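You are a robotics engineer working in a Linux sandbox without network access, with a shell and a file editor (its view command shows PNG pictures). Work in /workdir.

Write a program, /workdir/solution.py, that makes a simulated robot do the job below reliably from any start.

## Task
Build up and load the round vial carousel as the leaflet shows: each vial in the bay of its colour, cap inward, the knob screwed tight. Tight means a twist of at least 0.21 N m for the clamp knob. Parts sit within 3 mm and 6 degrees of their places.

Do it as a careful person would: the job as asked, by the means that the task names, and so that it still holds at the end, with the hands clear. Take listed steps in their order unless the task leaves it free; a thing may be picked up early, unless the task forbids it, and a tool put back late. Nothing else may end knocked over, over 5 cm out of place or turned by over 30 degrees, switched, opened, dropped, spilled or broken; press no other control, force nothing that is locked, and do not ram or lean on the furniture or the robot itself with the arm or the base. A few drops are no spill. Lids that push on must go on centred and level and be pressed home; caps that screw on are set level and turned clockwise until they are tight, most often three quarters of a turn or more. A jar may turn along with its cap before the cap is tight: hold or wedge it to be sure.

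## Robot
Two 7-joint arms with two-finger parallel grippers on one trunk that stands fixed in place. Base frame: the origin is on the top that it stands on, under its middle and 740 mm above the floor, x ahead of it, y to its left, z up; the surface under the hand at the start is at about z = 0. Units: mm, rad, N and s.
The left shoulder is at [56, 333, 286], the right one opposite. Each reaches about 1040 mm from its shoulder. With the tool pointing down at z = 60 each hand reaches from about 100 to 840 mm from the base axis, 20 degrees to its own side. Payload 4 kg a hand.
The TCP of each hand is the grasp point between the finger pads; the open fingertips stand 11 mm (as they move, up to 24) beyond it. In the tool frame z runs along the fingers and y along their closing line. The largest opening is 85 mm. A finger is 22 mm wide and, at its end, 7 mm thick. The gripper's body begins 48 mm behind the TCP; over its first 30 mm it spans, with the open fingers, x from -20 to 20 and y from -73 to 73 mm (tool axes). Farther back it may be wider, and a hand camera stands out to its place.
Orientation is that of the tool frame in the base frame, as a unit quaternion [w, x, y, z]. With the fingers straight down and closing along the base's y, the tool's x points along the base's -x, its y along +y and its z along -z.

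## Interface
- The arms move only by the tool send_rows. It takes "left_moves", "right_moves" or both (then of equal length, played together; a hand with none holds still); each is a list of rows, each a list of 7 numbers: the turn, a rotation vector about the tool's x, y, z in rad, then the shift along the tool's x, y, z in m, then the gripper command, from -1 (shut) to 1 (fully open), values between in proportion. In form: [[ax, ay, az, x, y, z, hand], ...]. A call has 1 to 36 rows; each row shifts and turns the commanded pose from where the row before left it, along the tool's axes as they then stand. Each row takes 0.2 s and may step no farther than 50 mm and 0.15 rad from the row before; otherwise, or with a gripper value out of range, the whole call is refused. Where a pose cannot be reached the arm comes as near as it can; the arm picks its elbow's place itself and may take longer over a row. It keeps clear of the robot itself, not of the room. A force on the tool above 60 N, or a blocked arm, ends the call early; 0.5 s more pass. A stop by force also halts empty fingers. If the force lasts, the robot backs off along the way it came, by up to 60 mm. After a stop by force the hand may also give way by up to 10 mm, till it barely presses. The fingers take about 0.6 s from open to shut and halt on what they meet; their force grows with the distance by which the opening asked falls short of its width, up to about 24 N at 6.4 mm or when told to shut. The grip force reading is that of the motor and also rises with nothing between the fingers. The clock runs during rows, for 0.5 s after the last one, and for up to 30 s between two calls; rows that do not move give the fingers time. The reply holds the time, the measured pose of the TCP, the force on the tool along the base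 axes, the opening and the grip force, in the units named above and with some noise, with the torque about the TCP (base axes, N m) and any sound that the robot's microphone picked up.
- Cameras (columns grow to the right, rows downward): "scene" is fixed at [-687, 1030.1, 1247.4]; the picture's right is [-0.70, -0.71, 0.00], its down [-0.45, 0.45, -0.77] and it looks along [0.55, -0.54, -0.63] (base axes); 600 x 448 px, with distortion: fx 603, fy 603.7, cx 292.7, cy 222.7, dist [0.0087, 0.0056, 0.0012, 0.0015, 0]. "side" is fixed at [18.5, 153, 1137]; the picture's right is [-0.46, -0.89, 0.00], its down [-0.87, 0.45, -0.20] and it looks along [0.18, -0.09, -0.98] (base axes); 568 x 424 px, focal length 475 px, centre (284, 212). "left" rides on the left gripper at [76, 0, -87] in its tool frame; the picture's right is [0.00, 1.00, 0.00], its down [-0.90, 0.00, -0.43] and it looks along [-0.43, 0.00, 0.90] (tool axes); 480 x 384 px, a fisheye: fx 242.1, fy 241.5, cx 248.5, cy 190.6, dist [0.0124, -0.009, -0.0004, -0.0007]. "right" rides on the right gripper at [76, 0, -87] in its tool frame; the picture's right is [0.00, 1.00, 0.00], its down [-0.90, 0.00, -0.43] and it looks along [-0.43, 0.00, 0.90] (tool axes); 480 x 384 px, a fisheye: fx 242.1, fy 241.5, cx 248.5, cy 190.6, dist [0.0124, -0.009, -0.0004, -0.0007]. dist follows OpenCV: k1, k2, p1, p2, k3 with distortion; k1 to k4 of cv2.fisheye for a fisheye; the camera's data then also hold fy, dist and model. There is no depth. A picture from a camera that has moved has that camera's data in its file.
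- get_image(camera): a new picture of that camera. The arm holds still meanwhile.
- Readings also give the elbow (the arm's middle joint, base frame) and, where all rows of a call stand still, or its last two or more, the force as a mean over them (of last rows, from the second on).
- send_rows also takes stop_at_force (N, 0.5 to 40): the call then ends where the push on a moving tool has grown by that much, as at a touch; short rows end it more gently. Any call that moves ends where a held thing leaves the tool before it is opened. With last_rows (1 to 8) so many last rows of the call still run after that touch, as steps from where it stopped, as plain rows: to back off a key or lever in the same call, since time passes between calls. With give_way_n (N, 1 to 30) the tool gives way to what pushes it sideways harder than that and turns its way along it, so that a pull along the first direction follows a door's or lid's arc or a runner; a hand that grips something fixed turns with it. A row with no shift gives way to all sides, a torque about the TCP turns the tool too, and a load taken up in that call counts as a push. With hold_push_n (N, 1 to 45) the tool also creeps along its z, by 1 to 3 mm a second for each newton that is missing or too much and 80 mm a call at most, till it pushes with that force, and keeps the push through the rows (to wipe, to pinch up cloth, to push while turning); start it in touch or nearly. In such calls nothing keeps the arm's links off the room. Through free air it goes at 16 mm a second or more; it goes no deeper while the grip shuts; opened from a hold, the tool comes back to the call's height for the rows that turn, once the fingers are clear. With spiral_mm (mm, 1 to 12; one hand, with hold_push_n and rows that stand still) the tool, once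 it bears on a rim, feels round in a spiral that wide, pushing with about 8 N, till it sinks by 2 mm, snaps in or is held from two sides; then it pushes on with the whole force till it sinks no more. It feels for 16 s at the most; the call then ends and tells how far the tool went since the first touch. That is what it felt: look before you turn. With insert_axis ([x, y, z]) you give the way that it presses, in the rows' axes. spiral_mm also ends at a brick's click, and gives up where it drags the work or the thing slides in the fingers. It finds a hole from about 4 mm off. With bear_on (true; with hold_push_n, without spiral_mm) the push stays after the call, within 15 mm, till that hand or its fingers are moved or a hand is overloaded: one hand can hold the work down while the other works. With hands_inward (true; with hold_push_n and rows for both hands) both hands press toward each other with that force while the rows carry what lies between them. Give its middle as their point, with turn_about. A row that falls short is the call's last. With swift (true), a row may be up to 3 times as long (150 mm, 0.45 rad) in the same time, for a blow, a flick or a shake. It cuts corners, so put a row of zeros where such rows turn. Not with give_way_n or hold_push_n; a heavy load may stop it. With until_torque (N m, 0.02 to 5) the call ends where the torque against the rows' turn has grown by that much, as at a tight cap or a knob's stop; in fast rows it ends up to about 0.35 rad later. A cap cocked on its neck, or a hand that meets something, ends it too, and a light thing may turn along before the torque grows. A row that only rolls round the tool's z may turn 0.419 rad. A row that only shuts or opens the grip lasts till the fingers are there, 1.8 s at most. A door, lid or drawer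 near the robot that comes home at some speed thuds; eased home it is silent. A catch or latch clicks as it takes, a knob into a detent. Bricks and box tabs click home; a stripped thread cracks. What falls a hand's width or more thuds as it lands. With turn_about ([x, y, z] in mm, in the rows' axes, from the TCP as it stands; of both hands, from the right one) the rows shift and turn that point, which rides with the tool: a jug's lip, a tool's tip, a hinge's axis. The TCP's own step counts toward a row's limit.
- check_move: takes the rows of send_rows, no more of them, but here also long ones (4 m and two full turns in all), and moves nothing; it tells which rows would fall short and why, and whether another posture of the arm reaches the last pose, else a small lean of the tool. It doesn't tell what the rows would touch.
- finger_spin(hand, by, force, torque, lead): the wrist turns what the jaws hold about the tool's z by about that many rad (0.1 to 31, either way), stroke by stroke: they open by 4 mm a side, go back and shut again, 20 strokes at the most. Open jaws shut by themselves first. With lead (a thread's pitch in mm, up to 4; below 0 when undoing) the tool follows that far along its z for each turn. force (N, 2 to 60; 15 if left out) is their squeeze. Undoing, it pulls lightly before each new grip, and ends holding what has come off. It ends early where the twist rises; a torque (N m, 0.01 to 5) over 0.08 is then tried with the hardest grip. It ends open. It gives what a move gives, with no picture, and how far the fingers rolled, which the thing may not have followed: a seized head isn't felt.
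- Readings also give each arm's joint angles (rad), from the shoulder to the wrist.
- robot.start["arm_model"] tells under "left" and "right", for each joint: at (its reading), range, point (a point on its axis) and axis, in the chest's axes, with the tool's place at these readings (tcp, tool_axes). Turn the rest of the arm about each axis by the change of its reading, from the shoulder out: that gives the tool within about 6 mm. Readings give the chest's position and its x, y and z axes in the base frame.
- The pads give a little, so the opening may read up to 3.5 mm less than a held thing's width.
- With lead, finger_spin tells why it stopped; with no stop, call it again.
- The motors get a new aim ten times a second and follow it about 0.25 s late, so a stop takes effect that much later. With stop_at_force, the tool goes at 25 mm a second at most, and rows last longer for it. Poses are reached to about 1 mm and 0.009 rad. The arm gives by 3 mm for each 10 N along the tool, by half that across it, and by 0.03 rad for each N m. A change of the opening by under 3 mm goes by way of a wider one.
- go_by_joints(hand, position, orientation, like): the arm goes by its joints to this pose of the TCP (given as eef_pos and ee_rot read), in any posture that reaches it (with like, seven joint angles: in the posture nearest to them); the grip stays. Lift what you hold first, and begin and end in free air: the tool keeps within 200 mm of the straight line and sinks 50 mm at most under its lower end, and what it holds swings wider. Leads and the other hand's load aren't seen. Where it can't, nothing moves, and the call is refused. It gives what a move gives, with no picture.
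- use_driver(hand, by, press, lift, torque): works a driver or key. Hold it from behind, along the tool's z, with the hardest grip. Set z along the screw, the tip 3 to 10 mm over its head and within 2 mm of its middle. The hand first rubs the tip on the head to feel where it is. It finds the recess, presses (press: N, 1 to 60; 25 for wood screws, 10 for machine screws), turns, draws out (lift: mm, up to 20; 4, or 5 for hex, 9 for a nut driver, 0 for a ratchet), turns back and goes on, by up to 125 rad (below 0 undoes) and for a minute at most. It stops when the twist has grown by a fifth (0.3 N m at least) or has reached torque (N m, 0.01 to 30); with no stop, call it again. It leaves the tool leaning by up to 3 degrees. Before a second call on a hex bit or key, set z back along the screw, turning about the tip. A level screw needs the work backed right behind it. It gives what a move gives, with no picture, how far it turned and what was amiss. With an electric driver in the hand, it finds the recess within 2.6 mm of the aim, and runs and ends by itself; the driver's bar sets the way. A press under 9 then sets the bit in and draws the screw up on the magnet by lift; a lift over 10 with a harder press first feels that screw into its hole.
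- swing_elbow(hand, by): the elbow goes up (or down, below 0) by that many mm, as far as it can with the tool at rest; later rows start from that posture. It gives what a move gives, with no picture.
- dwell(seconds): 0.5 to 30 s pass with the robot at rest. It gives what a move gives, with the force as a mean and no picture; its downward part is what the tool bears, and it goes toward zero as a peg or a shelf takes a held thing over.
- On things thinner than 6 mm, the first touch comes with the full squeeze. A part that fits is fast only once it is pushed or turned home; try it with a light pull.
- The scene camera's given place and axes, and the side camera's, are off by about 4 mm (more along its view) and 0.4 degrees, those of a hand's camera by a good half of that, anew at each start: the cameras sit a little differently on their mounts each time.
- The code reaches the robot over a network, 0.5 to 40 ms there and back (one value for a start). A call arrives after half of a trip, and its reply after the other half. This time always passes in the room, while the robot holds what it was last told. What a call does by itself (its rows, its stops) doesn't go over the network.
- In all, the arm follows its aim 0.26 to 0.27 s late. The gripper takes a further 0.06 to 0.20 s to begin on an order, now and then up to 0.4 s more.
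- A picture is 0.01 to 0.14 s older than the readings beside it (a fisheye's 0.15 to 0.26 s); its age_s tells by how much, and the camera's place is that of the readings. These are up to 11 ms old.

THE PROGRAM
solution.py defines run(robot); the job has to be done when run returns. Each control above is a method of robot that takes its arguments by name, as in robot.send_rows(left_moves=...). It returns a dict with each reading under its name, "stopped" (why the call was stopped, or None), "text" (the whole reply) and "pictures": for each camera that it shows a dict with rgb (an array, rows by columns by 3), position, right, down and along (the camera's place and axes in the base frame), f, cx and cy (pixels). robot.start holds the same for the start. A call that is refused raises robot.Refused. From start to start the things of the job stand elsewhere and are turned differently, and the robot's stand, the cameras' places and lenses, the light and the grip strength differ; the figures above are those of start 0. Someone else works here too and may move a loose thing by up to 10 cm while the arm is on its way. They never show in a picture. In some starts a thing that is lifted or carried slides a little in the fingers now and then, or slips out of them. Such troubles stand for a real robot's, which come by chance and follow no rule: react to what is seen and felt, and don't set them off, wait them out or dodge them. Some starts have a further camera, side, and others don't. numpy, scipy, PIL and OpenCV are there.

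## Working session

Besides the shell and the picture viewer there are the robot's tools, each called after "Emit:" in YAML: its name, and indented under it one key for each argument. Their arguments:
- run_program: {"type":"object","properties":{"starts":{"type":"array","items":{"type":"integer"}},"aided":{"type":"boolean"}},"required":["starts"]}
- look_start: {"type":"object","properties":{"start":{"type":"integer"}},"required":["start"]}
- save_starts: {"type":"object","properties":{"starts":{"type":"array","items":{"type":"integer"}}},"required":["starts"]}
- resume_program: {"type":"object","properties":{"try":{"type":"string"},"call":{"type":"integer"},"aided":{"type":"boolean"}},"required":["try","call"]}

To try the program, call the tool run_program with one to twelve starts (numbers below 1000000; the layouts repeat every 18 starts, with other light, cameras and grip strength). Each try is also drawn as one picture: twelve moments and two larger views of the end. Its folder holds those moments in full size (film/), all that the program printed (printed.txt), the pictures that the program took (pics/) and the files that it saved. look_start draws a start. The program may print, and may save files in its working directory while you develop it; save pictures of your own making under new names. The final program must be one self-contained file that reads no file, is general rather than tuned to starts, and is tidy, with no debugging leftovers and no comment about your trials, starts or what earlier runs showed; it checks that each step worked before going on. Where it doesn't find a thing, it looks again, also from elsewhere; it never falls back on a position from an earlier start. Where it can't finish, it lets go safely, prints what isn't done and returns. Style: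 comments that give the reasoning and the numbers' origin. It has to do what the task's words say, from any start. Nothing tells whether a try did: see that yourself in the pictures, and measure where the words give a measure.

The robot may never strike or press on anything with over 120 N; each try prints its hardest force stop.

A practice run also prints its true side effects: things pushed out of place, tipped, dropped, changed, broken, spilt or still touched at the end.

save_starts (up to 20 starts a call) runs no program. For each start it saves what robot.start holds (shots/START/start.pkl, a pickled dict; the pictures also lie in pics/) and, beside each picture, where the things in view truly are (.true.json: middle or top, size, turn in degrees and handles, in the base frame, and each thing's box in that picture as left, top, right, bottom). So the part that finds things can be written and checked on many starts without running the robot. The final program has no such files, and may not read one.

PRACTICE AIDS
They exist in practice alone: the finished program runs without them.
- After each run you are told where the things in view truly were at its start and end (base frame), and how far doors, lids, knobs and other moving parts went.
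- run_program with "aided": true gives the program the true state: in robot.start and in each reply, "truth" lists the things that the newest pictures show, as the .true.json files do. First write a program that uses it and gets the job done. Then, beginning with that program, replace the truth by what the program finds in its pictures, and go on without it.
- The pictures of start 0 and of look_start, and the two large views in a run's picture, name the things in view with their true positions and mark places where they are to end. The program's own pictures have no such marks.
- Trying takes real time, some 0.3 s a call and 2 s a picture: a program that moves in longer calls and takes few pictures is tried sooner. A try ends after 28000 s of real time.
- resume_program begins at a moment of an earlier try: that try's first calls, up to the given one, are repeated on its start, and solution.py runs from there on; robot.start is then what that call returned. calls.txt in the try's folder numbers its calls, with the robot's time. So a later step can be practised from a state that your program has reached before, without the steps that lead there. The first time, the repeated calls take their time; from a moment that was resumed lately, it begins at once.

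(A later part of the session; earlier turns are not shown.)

```bash
cd /workdir; cat prog/a_geometry.py prog/b_robot.py prog/c_vision.py
```

```text
"""Build up and load the round vial carousel, in the leaflet's order.

Eight fins, four end stops, four vials, the collar, the spider and the knob go onto the disc.
Everything is found with the hand cameras, which are first calibrated on the disc's markings.
Each move is checked against a model of the table top before it is made, each part is felt
into its seat, and each result is looked at before the next step.

Lengths are in mm, angles in rad, and poses are 4 x 4 matrices in the base frame. The sizes of
the kit, the gripper and the furniture were measured in calibrated pictures and by touch.
"""
import math
from contextlib import contextmanager
from dataclasses import dataclass
from itertools import combinations, product

import cv2
import numpy as np
from scipy.optimize import least_squares, linear_sum_assignment
from scipy.sparse.csgraph import dijkstra
from scipy.spatial.transform import Rotation

PI = math.pi


class Trouble(Exception):
    """A step did not work out; whoever catches this looks again and tries another way."""


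@contextmanager
def attempt():
    """Tell of a trouble and carry on after the block."""
    try:
        yield
    except Trouble as trouble:
        print(f"Trouble: {trouble}")


# ---------------------------------------------------------------------------------------------
# Poses and solids
# ---------------------------------------------------------------------------------------------

def shift(x=0.0, y=0.0, z=0.0):
    pose = np.eye(4)
    pose[:3, 3] = x, y, z
    return pose


def turn(axis, angle):
    """The turn about "x", "y" or "z"; an array of angles gives an array of poses."""
    i, j = {"x": (1, 2), "y": (2, 0), "z": (0, 1)}[axis]
    pose = np.zeros(np.shape(angle) + (4, 4)) + np.eye(4)
    pose[..., i, i] = pose[..., j, j] = np.cos(angle)
    pose[..., j, i] = np.sin(angle)
    pose[..., i, j] = -np.sin(angle)
    return pose


def flat(x, y, yaw=0.0, z=0.0):
    return shift(x, y, z) @ turn("z", yaw)


def twist(vector):
    """The pose made of a shift (first three numbers) and a rotation vector (last three)."""
    pose = shift(*vector[:3])
    pose[:3, :3] = Rotation.from_rotvec(vector[3:]).as_matrix()
    return pose


def untwist(pose):
    return np.r_[pose[:3, 3], Rotation.from_matrix(pose[:3, :3]).as_rotvec()]


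def inverse(pose):
    return np.linalg.inv(pose)


def carry(pose, points):
    """Points given in the pose's own frame, in the frame that the pose is given in."""
    return points @ np.swapaxes(pose[..., :3, :3], -1, -2) + pose[..., None, :3, 3]


def yaw_of(pose):
    return math.atan2(pose[1, 0], pose[0, 0])


def wrap(angle):
    return (angle + PI) % (2 * PI) - PI


def length(vectors):
    return np.linalg.norm(vectors, axis=-1)


def apart(a, b):
    """The distance between two poses as seen from above."""
    return float(length(a[:2, 3] - b[:2, 3]))


def box(x, y, z, rounding=0.0, frame=np.eye(4)):
    """A solid between the given (low, high) bounds. Rounding its upright edges by half its
    width makes it a cylinder."""
    low, high = np.array([x, y, z], float).T
    return frame @ shift(*(low + high) / 2), (high - low) / 2, rounding


def cylinder(radius, z, frame=np.eye(4)):
    return box((-radius, radius), (-radius, radius), z, radius, frame)


def moved(pose, solids):
    return [(pose @ frame, half, rounding) for frame, half, rounding in solids]


def distance_to(solids, points):
    """The signed distance from each point to the nearest of the solids."""
    frames, halves, roundings = (np.array(column) for column in zip(*solids))
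    local = np.abs(carry(inverse(frames), points.reshape(-1, 3))) - halves[:, None]
    plan = local[..., :2] + roundings[:, None, None]
    side = length(np.maximum(plan, 0)) + np.minimum(plan.max(-1), 0) - roundings[:, None]
    both = np.stack([side, local[..., 2]], -1)
    signed = length(np.maximum(both, 0)) + np.minimum(both.max(-1), 0)
    return signed.min(0).reshape(points.shape[:-1])


def hidden(solids, points, eye, margin):
    """Which points the solids, grown by a margin, hide from the eye (rounding is ignored)."""
    if not solids or not len(points):
        return np.zeros(len(points), bool)
    frames, halves, _ = (np.array(column) for column in zip(*solids))
    back = inverse(frames)
    start, end = carry(back, eye[None]), carry(back, points)
    halves = halves[:, None] + margin
    way = np.where(np.abs(end - start) < 1e-9, 1e-9, end - start)
    one, two = (-halves - start) / way, (halves - start) / way
    enter, leave = np.minimum(one, two).max(-1), np.maximum(one, two).min(-1)
    # What is met only in the last few mm is what the point itself rests on or in.
    return ((enter < leave) & (leave > 0) & (enter < 1 - 4 / length(way))).any(0)


# ---------------------------------------------------------------------------------------------
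# The robot's shape
# ---------------------------------------------------------------------------------------------

DOWN = np.diag([-1.0, 1.0, -1.0, 1.0])    # fingers down, closing along y, camera towards -x
CAMERA_AT = np.array([76.0, 0.0, -87.0])  # the hand camera's place in the tool frame

# From robot.start["arm_model"]: the shoulder's place, the links' lengths (the last one from the
# wrist to the TCP), the two small sideways steps in the links, and the joints' ranges, here less
# a reserve of 0.05 rad or more. The right arm mirrors the left, and some joints count backwards.
SHOULDER = (60.0, 330.0, 285.8)
UPPER_ARM, FOREARM, HAND = 420.7, 314.4, 309.3
SHOULDER_STEP, ELBOW_STEP = 11.8, -12.8
JOINT_RANGE = np.array([2.9, 2.1, 2.9, 2.48, 2.9, 1.95, 2.95])
MIRROR = {"left": 1.0, "right": -1.0}
JOINT_SIGN = {"left": np.array([-1, 1, 1, 1, 1, 1, 1]), "right": np.array([1, 1, -1, 1, -1, 1, -1])}

# The mast between the arms: its foot, its bracket and its pole.
MAST = [cylinder(47, (0, 95)), box((-112, 76), (-29, 29), (92, 114)), cylinder(20, (95, 1200))]


def pointing(yaw, pitch=0.0):
    """A hand whose camera looks towards `yaw`, with its fingers leaning that way by `pitch`."""
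    return turn("z", yaw) @ turn("y", -pitch) @ DOWN


def shoulder_of(side):
    return np.array(SHOULDER) * (1, MIRROR[side], 1)


def column_of(side):
    """The arm's upright base, with the joint on top of it."""
    foot = shift(*shoulder_of(side)[:2])
    return [cylinder(48, (0, 200), foot), cylinder(62, (200, 340), foot)]


def forward(side, joints):
    """The elbow's and the wrist's places and the tool's pose, for one posture or many."""
    q = np.moveaxis(np.asarray(joints, float) * JOINT_SIGN[side], -1, 0)
    link = shift(*shoulder_of(side)) @ turn("z", q[0]) @ turn("y", q[1])
    link = link @ shift(y=SHOULDER_STEP * MIRROR[side]) @ turn("z", q[2])
    elbow = link @ shift(0, ELBOW_STEP * MIRROR[side], UPPER_ARM)
    wrist = elbow @ turn("y", q[3]) @ shift(z=FOREARM)
    tool = wrist @ turn("z", q[4]) @ turn("y", q[5]) @ turn("z", q[6] - PI) @ shift(z=HAND)
    return elbow[..., :3, 3], wrist[..., :3, 3], tool


def posture(side, tool):
    """The joint angles that reach the tool's pose with the elbow straight up, or None.

    With the elbow up the whole arm stays over the line from its base to its wrist, where there
    is no furniture. The links' small steps are taken up by solving again for what was missed.
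    """
    aim = tool[:3, 3] - HAND * tool[:3, 2] - shoulder_of(side)
    way = aim.copy()
    for _ in range(3):
        bend = (way @ way - UPPER_ARM ** 2 - FOREARM ** 2) / (2 * UPPER_ARM * FOREARM)
        if abs(bend) > 0.95:  # keep off the stretched arm, where small moves need large ones
            return None
        elbow = math.acos(bend)
        lean = (math.atan2(length(way[:2]), way[2])
                - math.atan2(FOREARM * math.sin(elbow), UPPER_ARM + FOREARM * bend))
        heading = math.atan2(way[1], way[0])
        rest = (turn("z", heading) @ turn("y", lean + elbow)).T @ tool
        swing, tilt = math.atan2(rest[1, 2], rest[0, 2]), math.acos(min(1.0, rest[2, 2]))
        if abs(swing) > PI / 2:
            swing, tilt = wrap(swing + PI), -tilt
        rest = (turn("z", swing) @ turn("y", tilt)).T @ rest
        joints = np.array([heading, lean, 0, elbow, swing, tilt, wrap(yaw_of(rest) + PI)])
        joints *= JOINT_SIGN[side]
        way += aim + shoulder_of(side) - forward(side, joints)[1]
    return joints if (np.abs(joints) < JOINT_RANGE).all() else None


def drawn_in(side, heading, roll, bend=2.0):
    """The posture with the upper arm upright and the fingers down, 250 to 310 mm from its base."""
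    joints = np.array([heading, 0.03, 0, bend, 0, PI - 0.03 - bend, 0]) * JOINT_SIGN[side]
    joints[6] = np.clip(roll, -2.8, 2.8)
    return joints


def fingertip(width):
    """How far the fingertips stand beyond the TCP: they swing on 57 mm links, 24 mm beyond it
    when shut and 11 mm when open."""
    return math.sqrt(57.15 ** 2 - (width / 2 - 5.7) ** 2) - 32.85


def hand_balls(width):
    """The gripper as balls (x, y, z, radius) in the tool frame. The fingers are true to size,
    since they work close to things; the rest has 3 to 8 mm to spare."""
    y, tip = width / 2, fingertip(width)
    link = 54 + width / 8
    half = [(x, y + 3.5, tip - 3, 3.3) for x in (-8, 0, 8)]
    half += [(x, y + 6.2, tip - up, 6.2) for x in (-5, 5) for up in (12, 22, 32)]
    half += [(0, y + 13, tip - 46, 15), (0, (y + 13 + link) / 2, tip / 2 - 56, 20),
             (0, link, -67, 18), (0, link, -67 - width / 4, 18), (0, 18, -74, 28),
             (58, 30, -162, 33)]
    middle = [(0, 0, z, 44) for z in (-120, -155, -190, -225, -260)]
    middle += [(-43, 0, -93, 24), (-43, 0, -113, 24), (82, 0, -98, 27), (52, 0, -117, 15)]
    return np.array(half + [(x, -y, z, r) for x, y, z, r in half] + middle, float)


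def hand_solids(width):
    """What the hand hides from its own camera, in the tool frame."""
    y, tip = width / 2, fingertip(width)
    solids = [box((-20, 20), (-75, 75), (-100, -46))]
    for sign in (1, -1):
        solids += [box((-11, 11), sorted((sign * y, sign * (y + 13))), (tip - 42, tip)),
                   box((-17, 17), sorted((sign * y, sign * (y + 45))), (-50, tip - 40))]
    return solids


def arm_balls(side, joints):
    """The middles of the balls that cover the upper arm and the forearm."""
    elbow, wrist, _ = forward(side, joints)
    base = shoulder_of(side)
    return np.stack([base + (elbow - base) * s for s in (0.3, 0.48, 0.65, 0.83, 1)]
                    + [elbow + (wrist - elbow) * s for s in (0.25, 0.5, 0.75, 1)], -2)


ARM_RADIUS = 66.0  # the links are 46 to 55 mm in radius; the rest is a reserve for the elbow's drift


# ---------------------------------------------------------------------------------------------
# Pictures, and fitting the edges of a known shape to them
# ---------------------------------------------------------------------------------------------

def sample(image, pixels):
    """The image's values at an array of (column, row), interpolated."""
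    places = pixels.astype(np.float32).reshape(-1, pixels.shape[-2], 2)
    values = cv2.remap(image, places, None, cv2.INTER_LINEAR, borderMode=cv2.BORDER_REPLICATE)
    return values.reshape(pixels.shape[:-1] + image.shape[2:])


def edge_field(image, blur):
    """The strength and the direction of an image's edges, as two vectors. The first has twice
    their angle, so that it does not matter which side is the brighter; the second points to it."""
    logs = cv2.GaussianBlur(np.log(image + 20), (0, 0), blur)
    slope = np.gradient(logs, axis=1) + 1j * np.gradient(logs, axis=0)
    field, rise = (slope ** 2).sum(-1), slope.sum(-1) / math.sqrt(3)
    strength = np.sqrt(np.abs(field)) + 1e-6
    scale = strength + 0.06 / blur  # any clear edge counts about the same
    field, rise = field / (strength * scale), rise / scale
    return np.dstack([field.real, field.imag, rise.real, rise.imag]).astype(np.float32)


class View:
    """One picture with its camera. `given` is where the robot says the camera is, `pose` is that
    corrected by the calibration, and `blocks` are the solids of the hand that carries it.

    A shade is (log red/green, log blue/green, log green). Taken relative to the bare table's, it
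    is free of the camera's cast and of the light's strength.
    """

    def __init__(self, picture, mount=np.eye(4), table=np.zeros(3), blocks=()):
        self.given = np.eye(4)
        self.given[:3] = np.array([picture[k] for k in ("right", "down", "along", "position")]).T
        self.pose, self.table, self.blocks = self.given @ mount, table, list(blocks)
        self.focal = np.array([picture["f"], picture.get("fy", picture["f"])])
        self.middle = np.array([picture["cx"], picture["cy"]])
        self.fisheye = picture.get("model") == "fisheye"
        self.bend = picture.get("dist", (0, 0, 0, 0))
        self.image = cv2.GaussianBlur(np.asarray(picture["rgb"], np.float32), (0, 0), 0.6)
        logs = np.log(self.image + 8)  # the 8 keeps the grain in dark places small
        tint = cv2.GaussianBlur(logs[..., ::2] - logs[..., 1:2], (0, 0), 0.6)
        self.shades = np.dstack([tint, logs[..., 1]])

    @property
    def eye(self):
        return self.pose[:3, 3]

    def project(self, points):
        local = (points - self.eye) @ self.pose[:3, :3]
        off = length(local[..., :2]) + 1e-9
        if self.fisheye:
            angle, terms = np.arctan2(off, local[..., 2]), self.bend[:4]
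        else:  # the fixed cameras serve only for a first guess, so two terms are enough
            angle, terms = np.minimum(off / np.maximum(local[..., 2], 1), 2), self.bend[:2]
        radius = angle * np.polyval([*terms[::-1], 1], angle ** 2)
        return self.middle + self.focal * local[..., :2] * (radius / off)[..., None]

    def sees(self, points, solids=(), margin=1.0):
        """Which points lie in the picture (a fisheye's ends 1.08 rad off its axis), unhidden."""
        pixels = self.project(points)
        inside = ((pixels > 3) & (pixels < np.array(self.image.shape[1::-1]) - 4)).all(-1)
        if self.fisheye:
            inside &= length(pixels - self.middle) < 1.08 * self.focal[0]
        inside[inside] = ~hidden(self.blocks + list(solids), points[inside], self.eye, margin)
        return inside

    def shade(self, points):
        return sample(self.shades, self.project(points)) - self.table

    def worth(self, points):
        """How much this view counts at points of a level face: more where its pixels are fine."""
        sight = self.eye - points
        density = self.focal[0] ** 2 * sight[..., 2] / length(sight) ** 3  # pixels a square mm
        return np.minimum(density, 1.0) ** 2

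    def outline(self, rows):
        """Where edge points lie in the picture, and the direction to the right of their edges."""
        pixels = self.project(rows[:, :3])
        along = self.project(rows[:, :3] + 0.5 * rows[:, 3:6]) - pixels
        return pixels, along[:, ::-1] * (-1, 1) / (length(along)[:, None] + 1e-9)

    def edges(self, rows, reach):
        """The strongest edge within `reach` pixels across each point of an outline: where it
        is, the outline's normal in the picture, and whether there was one."""
        pixels, across = self.outline(rows)
        along = across[:, ::-1] * (1, -1)
        steps = np.arange(-reach - 0.75, reach + 0.76, 0.25)
        line = pixels[:, None] + across[:, None] * steps[:, None]
        profile = sum(sample(self.image, line + k * along[:, None]) for k in (-1, 0, 1)) / 3
        rise = profile[:, 4:] - profile[:, :-4]
        slope = length(rise) * (rise.sum(-1) * rows[:, 13:] >= 0)
        top = slope.argmax(1)
        row, at = np.arange(len(top)), np.clip(top, 1, slope.shape[1] - 2)
        before, peak, after = (slope[row, at + k] for k in (-1, 0, 1))
        offset = steps[at + 2] + (before - after) / 8 / np.minimum(before - 2 * peak + after, -1e-6)
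        # The grain makes slopes of up to 4 grey levels a pixel, and more in bright places.
        found = (top == at) & (peak > 4 + 0.02 * profile.mean((1, 2)))
        return pixels + across * offset[:, None], across, found


def edge(start, end, normal, other=None, smooth=False, spacing=3.0, dark=0):
    """Points along an edge, as rows of (point, tangent, the two faces' normals, smooth, dark).
    A smooth edge shows only as an outline; `dark` is 1 or -1 where the edge's left or right side
    is known to be the darker. Corners are left out, since they blur."""
    start, end = np.array(start, float), np.array(end, float)
    size = length(end - start)
    tangent, inset = (end - start) / size, min(1.2, size / 2)
    count = max(1, round((size - 2 * inset) / spacing))
    other = normal if other is None else other
    return [np.r_[start + tangent * (inset + (size - 2 * inset) * (k + 0.5) / count),
                  tangent, normal, other, smooth, dark] for k in range(count)]


def marking(corners, z, spacing=3.0, dark=0):
    """The outline, anticlockwise, of a patch or a hole in a face that looks up."""
    return [row for a, b in zip(corners, corners[1:] + corners[:1])
            for row in edge((*a, z), (*b, z), (0, 0, 1), spacing=spacing, dark=dark)]


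def prism(corners, low, high, smooth=False, spacing=3.0, ends=(0, 1)):
    """The edges of an upright prism whose corners are given anticlockwise."""
    rows, ring = [], np.array(corners, float)
    sides = np.roll(ring, -1, 0) - ring
    normals = np.c_[sides[:, 1], -sides[:, 0], np.zeros(len(ring))] / length(sides)[:, None]
    for k, (a, b) in enumerate(zip(ring, ring + sides)):
        for end in ends:
            z = (low, high)[end]
            rows += edge((*a, z), (*b, z), normals[k], (0, 0, 2 * end - 1), spacing=spacing)
        rows += edge((*a, low), (*a, high), normals[k], normals[k - 1], smooth, spacing)
    return rows


def rectangle(x, y):
    return [(x[0], y[0]), (x[1], y[0]), (x[1], y[1]), (x[0], y[1])]


def circle(radius, count=24):
    return [(radius * math.cos(a), radius * math.sin(a)) for a in np.arange(count) * 2 * PI / count]


def rounded_square(half, radius):
    return [((half - radius) * sx + radius * math.cos(a), (half - radius) * sy + radius * math.sin(a))
            for k, (sx, sy) in enumerate(((1, 1), (-1, 1), (-1, -1), (1, -1)))
            for a in (k + np.array([0, 0.5, 1])) * PI / 2]


def placed(pose, rows):
    """Rows of edge points, moved by a pose."""
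    rows = np.array(rows)
    directions = [rows[:, k:k + 3] @ pose[:3, :3].T for k in (3, 6, 9)]
    return np.c_[carry(pose, rows[:, :3]), np.hstack(directions), rows[:, 12:]]


def facing(rows, eye):
    """Which edge points can be seen from the eye, as far as their own faces go."""
    sight = eye - rows[:, :3]
    one, two = ((rows[:, k:k + 3] * sight).sum(1) > 0 for k in (6, 9))
    end_on = np.abs((rows[:, 3:6] * sight).sum(1)) > 0.96 * length(sight)
    return np.where(rows[:, 12] > 0, one != two, one | two) & ~end_on


def visible(rows, pose, view, solids=()):
    """Those of a shape's edge points that the view shows when the shape has this pose."""
    there = placed(pose, rows)
    return rows[facing(there, view.eye) & view.sees(there[:, :3], solids)]


def match(rows, pose, view, reach):
    """The points of a shape that have an edge of the picture nearby, with that edge."""
    if not len(rows):
        return np.zeros((0, 3)), np.zeros((0, 2)), np.zeros((0, 2))
    pixels, across, found = view.edges(placed(pose, rows), reach)
    return rows[found, :3], pixels[found], across[found]


def misfit(matched, pose, view):
    points, pixels, across = matched
    return ((view.project(carry(pose, points)) - pixels) * across).sum(1)


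def search(rows, pose, views, span, step, yaws=(0.0,), solids=()):
    """The pose, within `span` of the given one and turned by one of `yaws` about the upright,
    whose edges lie best on the views' edges; and how well, from 0 to 1."""
    ticks = np.arange(-round(span / step), round(span / step) + 1) * step
    offsets = np.array([(x, y, 0) for x in ticks for y in ticks])
    turned = [shift(*pose[:3, 3]) @ turn("z", yaw) @ shift(*-pose[:3, 3]) @ pose for yaw in yaws]
    totals, counts = np.zeros((len(yaws), len(offsets))), np.full((len(yaws), 1), 5.0)
    for view in views:
        pixel = length(pose[:3, 3] - view.eye) / view.focal[0]
        field = edge_field(view.image, max(0.7, 0.6 * step / pixel))
        for k, guess in enumerate(turned):
            there = placed(guess, rows)
            there = there[facing(there, view.eye) & view.sees(there[:, :3], solids)]
            there = there[::len(there) // 250 + 1]
            if len(there):
                across, dark = view.outline(there)[1], there[:, 13:]
                angle = 2 * np.arctan2(across[:, 1], across[:, 0])
                wanted = np.c_[np.c_[np.cos(angle), np.sin(angle)] * (dark == 0), across * dark]
                values = sample(field, view.project(there[:, :3] + offsets[:, None]))
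                totals[k] += (values * wanted).sum((1, 2))
                counts[k] += len(there)
    k, best = np.unravel_index((totals / counts).argmax(), totals.shape)
    return shift(*offsets[best]) @ turned[k], (totals / counts)[k, best]


ON_TABLE = (3.0, 3.0, 0, 0, 0, 0.1)  # a thing at rest can only shift sideways and turn


def refine(rows, pose, views, solids=(), slack=ON_TABLE, axes=None):
    """Fit a pose that is right to about two pixels. `slack` tells how far it may plausibly be off
    in each shift and turn, along `axes` (else the base frame's) and about the shape's origin.
    Gives the pose, the share of visible points that lie on an edge, and their number."""
    slack = np.array(slack, float)
    free = slack > 0
    frame = shift(*pose[:3, 3])
    if axes is not None:
        frame[:3, :3] = axes[:3, :3]
    rest = inverse(frame) @ pose
    shown = [visible(rows, pose, view, solids) for view in views]

    def posed(change):
        vector = np.zeros(6)
        vector[free] = change * slack[free]
        return frame @ twist(vector) @ rest

    def misfits(change):
        guess = posed(change)
        return np.concatenate([misfit(m, guess, v) for m, v in zip(matches, views)] + [0.3 * change])

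    change = np.zeros(free.sum())
    for reach in (2.0, 1.25, 1.25):
        matches = [match(r, posed(change), view, reach) for r, view in zip(shown, views)]
        change = least_squares(misfits, change, loss="cauchy", f_scale=0.4, xtol=1e-4).x
    count = sum(len(r) for r in shown)
    near = (np.abs(misfits(change)[:-len(change)]) < 0.8).sum()
    return posed(change), near / max(count, 1), count
```

```bash
cd /workdir; cat prog/d_kit.py prog/e_arm.py
```

```text
# ---------------------------------------------------------------------------------------------
# The kit
# ---------------------------------------------------------------------------------------------

# The kit's four colours as (log red/green, log blue/green), in the bays' anticlockwise order,
# and the blue of the table. The cameras' casts move them by about 0.05.
COLOURS = {"purple": (0.47, 0.62), "teal": (-0.82, 0.0), "pink": (0.58, 0.21), "orange": (0.67, -0.82)}
TABLE_BLUE = np.array([-0.06, 0.065])

# The disc's frame has its origin on the table under the post and its x along the purple bay.
DISC_TOP, POCKET_FLOOR, DISC_RADIUS = 31.1, 21.1, 145.0
DENT_AT = 106.7  # four finger dents, 50 x 26, lie between the bays
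BAYS = {name: turn("z", k * PI / 2) for k, name in enumerate(COLOURS)}


def disc_edges():
    """The strips of colour, which are flat and so look alike from all sides; and all edges.
    Many of these run only 3 mm apart, and are told apart by which side is the bright disc."""
    strips = marking(rectangle((63, 121), (16, 28)), DISC_TOP, 4, dark=1)
    strips += marking(rectangle((63, 121), (-28, -16)), DISC_TOP, 4, dark=1)
    pockets = marking(rectangle((59, 121), (-12.9, 12.9)), DISC_TOP, 5, dark=1)
    pockets += marking(rectangle((123.6, 136.3), (-26.3, 26.3)), DISC_TOP, 5, dark=1)
    end = [(12, -13), (21.2, -9.2), (25, 0), (21.2, 9.2), (12, 13)]
    dent = placed(turn("z", PI / 4) @ shift(DENT_AT),
                  marking(end + [(-x, -y) for x, y in end], DISC_TOP, 4))
    strips = np.vstack([placed(bay, strips) for bay in BAYS.values()])
    others = [placed(bay, rows) for bay in BAYS.values() for rows in (pockets, dent)]
    return strips, np.vstack([strips, *others, marking(circle(DISC_RADIUS, 160), DISC_TOP, dark=-1)])


DISC_STRIPS, DISC_EDGES = disc_edges()
DISC_SOLID = cylinder(DISC_RADIUS, (0, DISC_TOP))
POST_SOLID = box((-8, 8), (-8, 8), (DISC_TOP, 79.5))


@dataclass(eq=False)
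class Kind:
    """A kind of thing. Its frame has its origin in the middle of its foot."""
    name: str
    edges: np.ndarray
    solids: list
    ways: int             # how many times it looks the same in a turn about the upright
    patch: list           # points of a face that looks up, all at one height
    shade: tuple          # that face's shade
    leeway: tuple         # how far the shade may be off; at twice as much it is something else
    width: float = 0.0    # what the fingers close on
    gap: float = 14.0     # how much wider they open round it
    low: float = 0.0      # how far the fingertips stay above its foot
    along: float = 0.0    # where along its x they take it

    @property
    def height(self):
        return self.edges[:, 2].max()

    def turns(self):
        """The turns that leave it looking the same."""
        return turn("z", np.arange(self.ways) * 2 * PI / self.ways)

    def grip_yaws(self):
        """The ways the hand may face on it; two at least, since the fingers are alike."""
        return np.linspace(0, 2 * PI, max(self.ways, 2), endpoint=False)

    def likeness(self, shades):
        return np.clip(2 - np.abs((shades - self.shade) / self.leeway).max(-1), 0, 1)

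    def grip(self, yaw, pitch):
        """The tool's pose in the part's frame. It pinches the part with the last 18 mm of the
        pads, and however it leans, the pads' lowest corner is at the same height."""
        height = self.low + 9 * math.cos(pitch) + 11 * abs(math.sin(pitch))
        return shift(self.along, 0, height) @ pointing(yaw, pitch) @ shift(z=9 - fingertip(self.width))


def points(xs, ys, z):
    return [(x, y, z) for x in xs for y in ys]


def fin():
    """A plate of 72 x 34 x 3 whose top corner at -x is cut off. Only its short edges tell its
    place along its length, so those count four times. Being bright metal, it may have any light."""
    profile = [(-36, 0), (36, 0), (36, 34), (-20, 34), (-36, 20)]
    edges = placed(turn("x", PI / 2), prism(profile, -1.5, 1.5, spacing=2.5))
    edges = np.vstack([edges] + [edges[np.abs(edges[:, 4]) > 0.9]] * 3)
    return Kind("fin", edges, [box((-36, 36), (-1.5, 1.5), (0, 34))], 1,
                points(range(-16, 33, 4), [0], 34), (0.14, -0.1, 0.1), (0.1, 0.1, 1.0),
                width=3, low=13, along=2)


def end_stop():
    """A grey block of 52 x 12 x 33; its rounded edges show 0.3 mm inside that. The short edges
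    of its top count three times."""
    edges = np.array(prism(rectangle((-25.7, 25.7), (-5.7, 5.7)), 0, 32.7, spacing=2.5))
    edges = np.vstack([edges] + [edges[(np.abs(edges[:, 4]) > 0.9) & (edges[:, 2] > 30)]] * 2)
    return Kind("end stop", edges, [box((-26, 26), (-6, 6), (0, 33))], 2,
                points(range(-20, 21, 4), (-2, 2), 32.7), (0.11, -0.065, 0.2), (0.035, 0.035, 0.4),
                width=12, low=13)


def vial(colour):
    """It lies along x, cap first, 60 long and 30 thick. Clear glass has no reliable edges; the
    label's band of colour and its white band have, and so has the cap."""
    edges, lying = [], shift(z=15) @ turn("y", PI / 2)
    for radius, rings in ((15.0, (-23.0, -7.5, 7.5)), (10.4, (26.5, 29.7))):
        ring = circle(radius, 36)
        edges += [row for row in prism(ring, rings[0], rings[-1], smooth=True) if row[12]]
        for x, (a, b) in product(rings, zip(ring, ring[1:] + ring[:1])):
            edges += edge((*a, x), (*b, x), (a[0] + b[0], a[1] + b[1], 0))
    return Kind(f"{colour} vial", placed(lying, edges), [cylinder(15, (-30, 30), lying)], 1,
                points((-4, 0, 4), (-8, -4, 0, 4, 8), 28), (*(COLOURS[colour] - TABLE_BLUE), 0),
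                (0.2, 0.2, 1.5), width=30, gap=8, low=9.5, along=-7)


def collar():
    edges = prism(rounded_square(18, 3.5), 0, 19.7, smooth=True)
    edges += marking(rectangle((-8.5, 8.5), (-8.5, 8.5)), 19.7)
    return Kind("collar", np.array(edges), [box((-18, 18), (-18, 18), (0, 20), 3)], 4,
                [(*p, 19.7) for p in rounded_square(13, 1) + circle(13, 4)],
                (0.155, -0.1, 0.1), (0.05, 0.05, 0.6), width=36, low=4)


def spider():
    """A black hub, 30 square and 14 high, on four thin metal arms."""
    arm = [row for row in marking(rectangle((24, 71.5), (-7, 7)), 2, 4) if row[0] > 24.1]
    hub = prism(rounded_square(15, 4), 2, 14, smooth=True, ends=(1,))
    solids = [box((-15, 15), (-15, 15), (0, 14), 4), box((-71.5, 71.5), (-7, 7), (0, 2)),
              box((-7, 7), (-71.5, 71.5), (0, 2))]
    return Kind("spider", np.vstack([hub] + [placed(bay, arm) for bay in BAYS.values()]), solids, 4,
                [(*p, 2) for r in (35, 45, 55, 65) for p in circle(r, 4)],
                (0.155, -0.105, 0.1), (0.05, 0.05, 0.6), width=30, low=4.5)


def knob():
    """Black and round; it may be taken from any side, of which eight are tried."""
    return Kind("knob", np.array(prism(circle(15.5), 0, 21, smooth=True)), [cylinder(15.8, (0, 22))], 8,
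                [(*p, 21) for r in (4, 9) for p in circle(r, 8)],
                (0.125, -0.09, -0.8), (0.06, 0.06, 0.45), width=31.5, low=8)


def rack():
    """A dark block of 86 x 274 x 14, with eight slots 34 mm apart across its length."""
    edges = prism(rectangle((-43, 43), (-137, 137)), 0, 14, spacing=5, ends=(1,))
    return Kind("rack", np.array(edges), [box((-43, 43), (-137, 137), (0, 14))], 2,
                points((-36, -18, 0, 18, 36), range(-102, 103, 34), 14),
                (0.08, -0.05, -0.65), (0.05, 0.05, 0.35))


def leaflet():
    """A board, 421 wide and 320 long, that leans back by 0.6 rad on a stand."""
    edges = edge((0, -210, 2), (0, 210, 2), (0, 0, 1), spacing=8)
    for y in (-210.5, 210.5):
        edges += edge((0, y, 2), (90, y, 133), (0, 0, 1), spacing=4)
    solids = [box((-3, 130), (-214, 214), (0, 325), frame=turn("y", 0.6)), box((0, 205), (-214, 214), (0, 8))]
    return Kind("leaflet", np.array(edges), solids, 1, points((8, 16), range(-205, 206, 10), 2),
                (0.13, -0.18, 0.4), (0.06, 0.06, 0.5))


FIN, STOP, COLLAR, SPIDER, KNOB = fin(), end_stop(), collar(), spider(), knob()
VIALS = {colour: vial(colour) for colour in COLOURS}
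RACK, LEAFLET = rack(), leaflet()
RACK_SLOTS = [shift(0, 34 * (k - 3.5), 5) for k in range(8)]
CRADLE_HEIGHT = 12.0  # of a vial's underside in the cradle
CRADLE_SOLID = box((-29, 11), (-27, 27), (-CRADLE_HEIGHT, 7))  # the cradle's part under a vial


@dataclass(eq=False)
class Seat:
    """A part's place in the disc's frame. `rim` is the height of its foot where it would rest if
    it missed the way in, and at `above` it is clear of everything round that place."""
    kind: Kind
    pose: np.ndarray
    rim: float
    above: float
    name: str


def leaflet_steps():
    """The seats, step by step as the leaflet has them; within a step the order is free."""
    def fins(*colours):
        return [Seat(FIN, BAYS[c] @ shift(99, t, POCKET_FLOOR), DISC_TOP, 66, f"fin at the {c} bay")
                for c in colours for t in (33, -33)]

    stops = [Seat(STOP, bay @ flat(130, 0, PI / 2, POCKET_FLOOR), DISC_TOP, 66, f"end stop at the {c} bay")
             for c, bay in BAYS.items()]
    # A vial rests on the two edges of its pocket, 7.4 mm deep in it.
    vials = [Seat(VIALS[c], bay @ flat(90, 0, PI, 23.7), DISC_TOP, 66, f"{c} vial") for c, bay in BAYS.items()]
    # The square post ends 63 mm high and its threaded stud 79 mm high.
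    return [fins("purple", "orange"), fins("teal", "pink"), stops, vials,
            [Seat(COLLAR, shift(z=DISC_TOP), 64, 92, "collar")],
            [Seat(SPIDER, shift(z=50.6), 64, 92, "spider")],
            [Seat(KNOB, shift(z=71.5), 79, 92, "knob")]]


@dataclass(eq=False)
class Thing:
    kind: Kind
    pose: np.ndarray
    seat: Seat = None

    def solids(self):
        return moved(self.pose, self.kind.solids)


# ---------------------------------------------------------------------------------------------
# Moving an arm
# ---------------------------------------------------------------------------------------------

class Arm:
    """One arm. `readings` is shared by both arms and always holds the newest reply."""

    def __init__(self, robot, side, readings):
        self.robot, self.side, self.readings = robot, side, readings
        self.aim = self.tool       # the commanded pose, which the rows count from
        self.opening = 85.0        # the commanded opening
        self.mount = np.eye(4)     # how the camera truly sits, from where it is said to sit
        self.table = np.zeros(3)   # the table's shade in its pictures
        self.load = None           # the part in the fingers
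        self.held = np.eye(4)      # that part's pose in the tool frame

    def reading(self, name):
        return self.readings[f"{self.side}_{name}"]

    @property
    def tool(self):
        w, x, y, z = self.reading("ee_rot")
        pose = shift(*self.reading("eef_pos"))
        pose[:3, :3] = Rotation.from_quat([x, y, z, w]).as_matrix()
        return pose

    @property
    def joints(self):
        return np.array(self.reading("joint angles"), float)

    @property
    def width(self):
        return float(np.clip(self.reading("width"), 0, 85))

    def call(self, name, **arguments):
        try:
            reply = getattr(self.robot, name)(**arguments)
        except self.robot.Refused as refusal:
            raise Trouble(f"{name} was refused: {refusal}") from refusal
        self.readings.update(reply)
        return reply

    def rows_to(self, start, goal, pace, angle=0.12):
        """Rows along the straight line, each of at most `pace` mm and `angle` rad."""
        change = untwist(inverse(start) @ goal)
        count = max(1, math.ceil(length(change[:3]) / pace), math.ceil(length(change[3:]) / angle))
        roll = Rotation.from_rotvec(-change[3:] / count)
        step, rows = change[:3] / count / 1000, []
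        for _ in range(count):
            rows.append([*(change[3:] / count).tolist(), *step.tolist(), self.opening / 42.5 - 1])
            step = roll.apply(step)
        return rows

    def still(self, count):
        return [[0.0] * 6 + [self.opening / 42.5 - 1] for _ in range(count)]

    def send(self, rows, **options):
        """Play rows, 36 to a call. Gives why they were stopped, or None."""
        for first in range(0, len(rows), 36):
            moves = {f"{self.side}_moves": rows[first:first + 36]}
            stopped = self.call("send_rows", **moves, **options)["stopped"]
            if stopped:
                self.aim = self.tool
                return stopped
        return None

    def slide(self, *goals, pace=25.0, **options):
        """Move in straight lines through the goals. Gives why it was stopped, or None."""
        rows = []
        for goal in goals:
            rows += self.rows_to(self.aim, goal, pace)
            self.aim = goal
        return self.send(rows, **options)

    def press(self, force, goal=None, **options):
        """Push straight down with a force, and meanwhile creep to a goal, whatever its height.
        The push needs two rows to build up, and the force is averaged over the last three."""
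        goal = self.aim if goal is None else shift(z=self.aim[2, 3] - goal[2, 3]) @ goal
        rows = self.still(2) + self.rows_to(self.aim, goal, 0.4, 0.02) + self.still(3)
        self.aim = goal
        self.send(rows, hold_push_n=force, insert_axis=(-self.tool[2, :3]).tolist(), **options)
        self.aim = self.tool if options else shift(z=self.tool[2, 3] - self.aim[2, 3]) @ self.aim

    def set_opening(self, opening):
        """The second row lets the fingers arrive even when the gripper is slow to begin."""
        self.opening = float(np.clip(opening, 0, 85))
        self.send(self.still(3))

    def reaches(self, *goals):
        """Whether the robot, which also keeps clear of itself, can slide through the goals."""
        rows = [row for a, b in zip((self.aim, *goals), goals) for row in self.rows_to(a, b, 30)]
        return "fall short" not in self.call("check_move", **{f"{self.side}_moves": rows})["text"]

    def look(self):
        """A picture from the hand. It is up to 0.26 s old, and a move's last 2 mm take about as
        long as the rest that ends it, so the arm rests some more."""
        self.call("dwell", seconds=0.6)
        picture = self.call("get_image", camera=self.side)["pictures"][self.side]
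        return View(picture, self.mount, self.table, moved(self.tool, hand_solids(self.width)))

    @property
    def parked(self):
        """Drawn in and turned 60 degrees outwards, the arm leaves the table to the other."""
        return drawn_in(self.side, MIRROR[self.side] * PI / 3, self.joints[6])

    @property
    def is_parked(self):
        return length(self.tool[:3, 3] - forward(self.side, self.parked)[2][:3, 3]) < 15

    def solids(self, joints):
        """This arm in a posture, as an obstacle for the other one."""
        balls = hand_balls(self.width)
        balls = balls[balls[:, 3] > 10]
        places = np.r_[carry(forward(self.side, joints)[2], balls[:, :3]), arm_balls(self.side, joints)]
        radii = np.r_[balls[:, 3] + 8, np.full(len(places) - len(balls), ARM_RADIUS)]
        return column_of(self.side) + [cylinder(r, (-r, r), shift(*p)) for p, r in zip(places, radii)]

    def clearance(self, postures, solids, width, extra=np.zeros((0, 4)), spare=0.0):
        """The least distance from the solids in each posture. `extra` are more balls in the tool
        frame, and `spare` is added to the size of the fingers and of those."""
        postures = np.atleast_2d(postures)
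        balls = np.r_[hand_balls(width), extra]
        radii = balls[:, 3] + np.where(balls[:, 3] < 10, spare, spare / 3)
        places = carry(forward(self.side, postures)[2], balls[:, :3])
        hand = distance_to(solids + column_of(self.side), places) - radii
        links = distance_to(solids, arm_balls(self.side, postures)) - ARM_RADIUS
        return np.minimum(hand.min(-1), links.min(-1))

    def route(self, goal, solids):
        """Postures that lead clear of the solids to the goal posture, or None.

        The arm goes straight in its joints' space. If that is blocked it takes the shortest way
        over a few stops: higher up at either end, or with the arm drawn in.
        """
        start = self.joints
        extra = np.zeros((0, 4))
        if self.load:
            outline = carry(self.held, self.load.kind.edges[::7, :3])
            extra = np.c_[outline, np.ones(len(outline))]

        def room(postures):
            return self.clearance(postures, solids, self.width, extra, spare=15.0)

        # The arm may start or end nearer to something than the spare; it then gets no nearer.
        least = min(0.0, room(np.array([start, goal])).min() - 2.0)

        def free(a, b):
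            return room(np.linspace(a, b, 2 + int(np.abs(b - a).max() / 0.05))).min() >= least

        if free(start, goal):
            return [goal]
        stops = [start, goal]
        for joints in (start, goal):
            _, wrist, tool = forward(self.side, joints)
            out = wrist - shoulder_of(self.side)
            stops += [posture(self.side, shift(z=rise) @ tool) for rise in (60, 130)]
            stops += [drawn_in(self.side, math.atan2(out[1], out[0]), joints[6], bend) for bend in (1.7, 2.2)]
        stops = [joints for joints in stops if joints is not None]
        costs = np.zeros((len(stops), len(stops)))
        for i, j in combinations(range(len(stops)), 2):
            if free(stops[i], stops[j]):
                costs[i, j] = 0.3 + length(stops[i] - stops[j])
        before = dijkstra(costs, directed=False, indices=1, return_predecessors=True)[1]
        way, at = [], 0
        while before[at] >= 0:
            at = before[at]
            way.append(stops[at])
        return way or None

    def swing(self, goal):
        """Go straight in the joints' space. The robot keeps to a corridor round the tool's straight
        line, so a wide swing is made in halves, each of which it takes as planned. So is one that
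        it refuses; a short one that it refuses is made by rows."""
        tools = forward(self.side, np.linspace(self.joints, goal, 9))[2]
        path, halfway = tools[:, :3, 3], (self.joints + goal) / 2
        x, y, z, w = Rotation.from_matrix(tools[-1, :3, :3]).as_quat().tolist()
        reply = None
        if (length(path - np.linspace(path[0], path[-1], 9)).max() < 120
                and path[:, 2].min() > min(path[0, 2], path[-1, 2]) - 30):
            with attempt():
                reply = self.call("go_by_joints", hand=self.side, position=path[-1].tolist(),
                                  orientation=[w, x, y, z], like=goal.tolist())
                self.aim = tools[-1]
        if not reply and np.abs(goal - halfway).max() > 0.25:
            self.swing(halfway)
            self.swing(goal)
            return
        stopped = reply["stopped"] if reply else self.slide(*tools[2::2], pace=15)
        if stopped or length(self.tool[:3, 3] - path[-1]) > 10:
            self.aim = self.tool
            raise Trouble(f"the {self.side} arm did not arrive: {stopped}")
```

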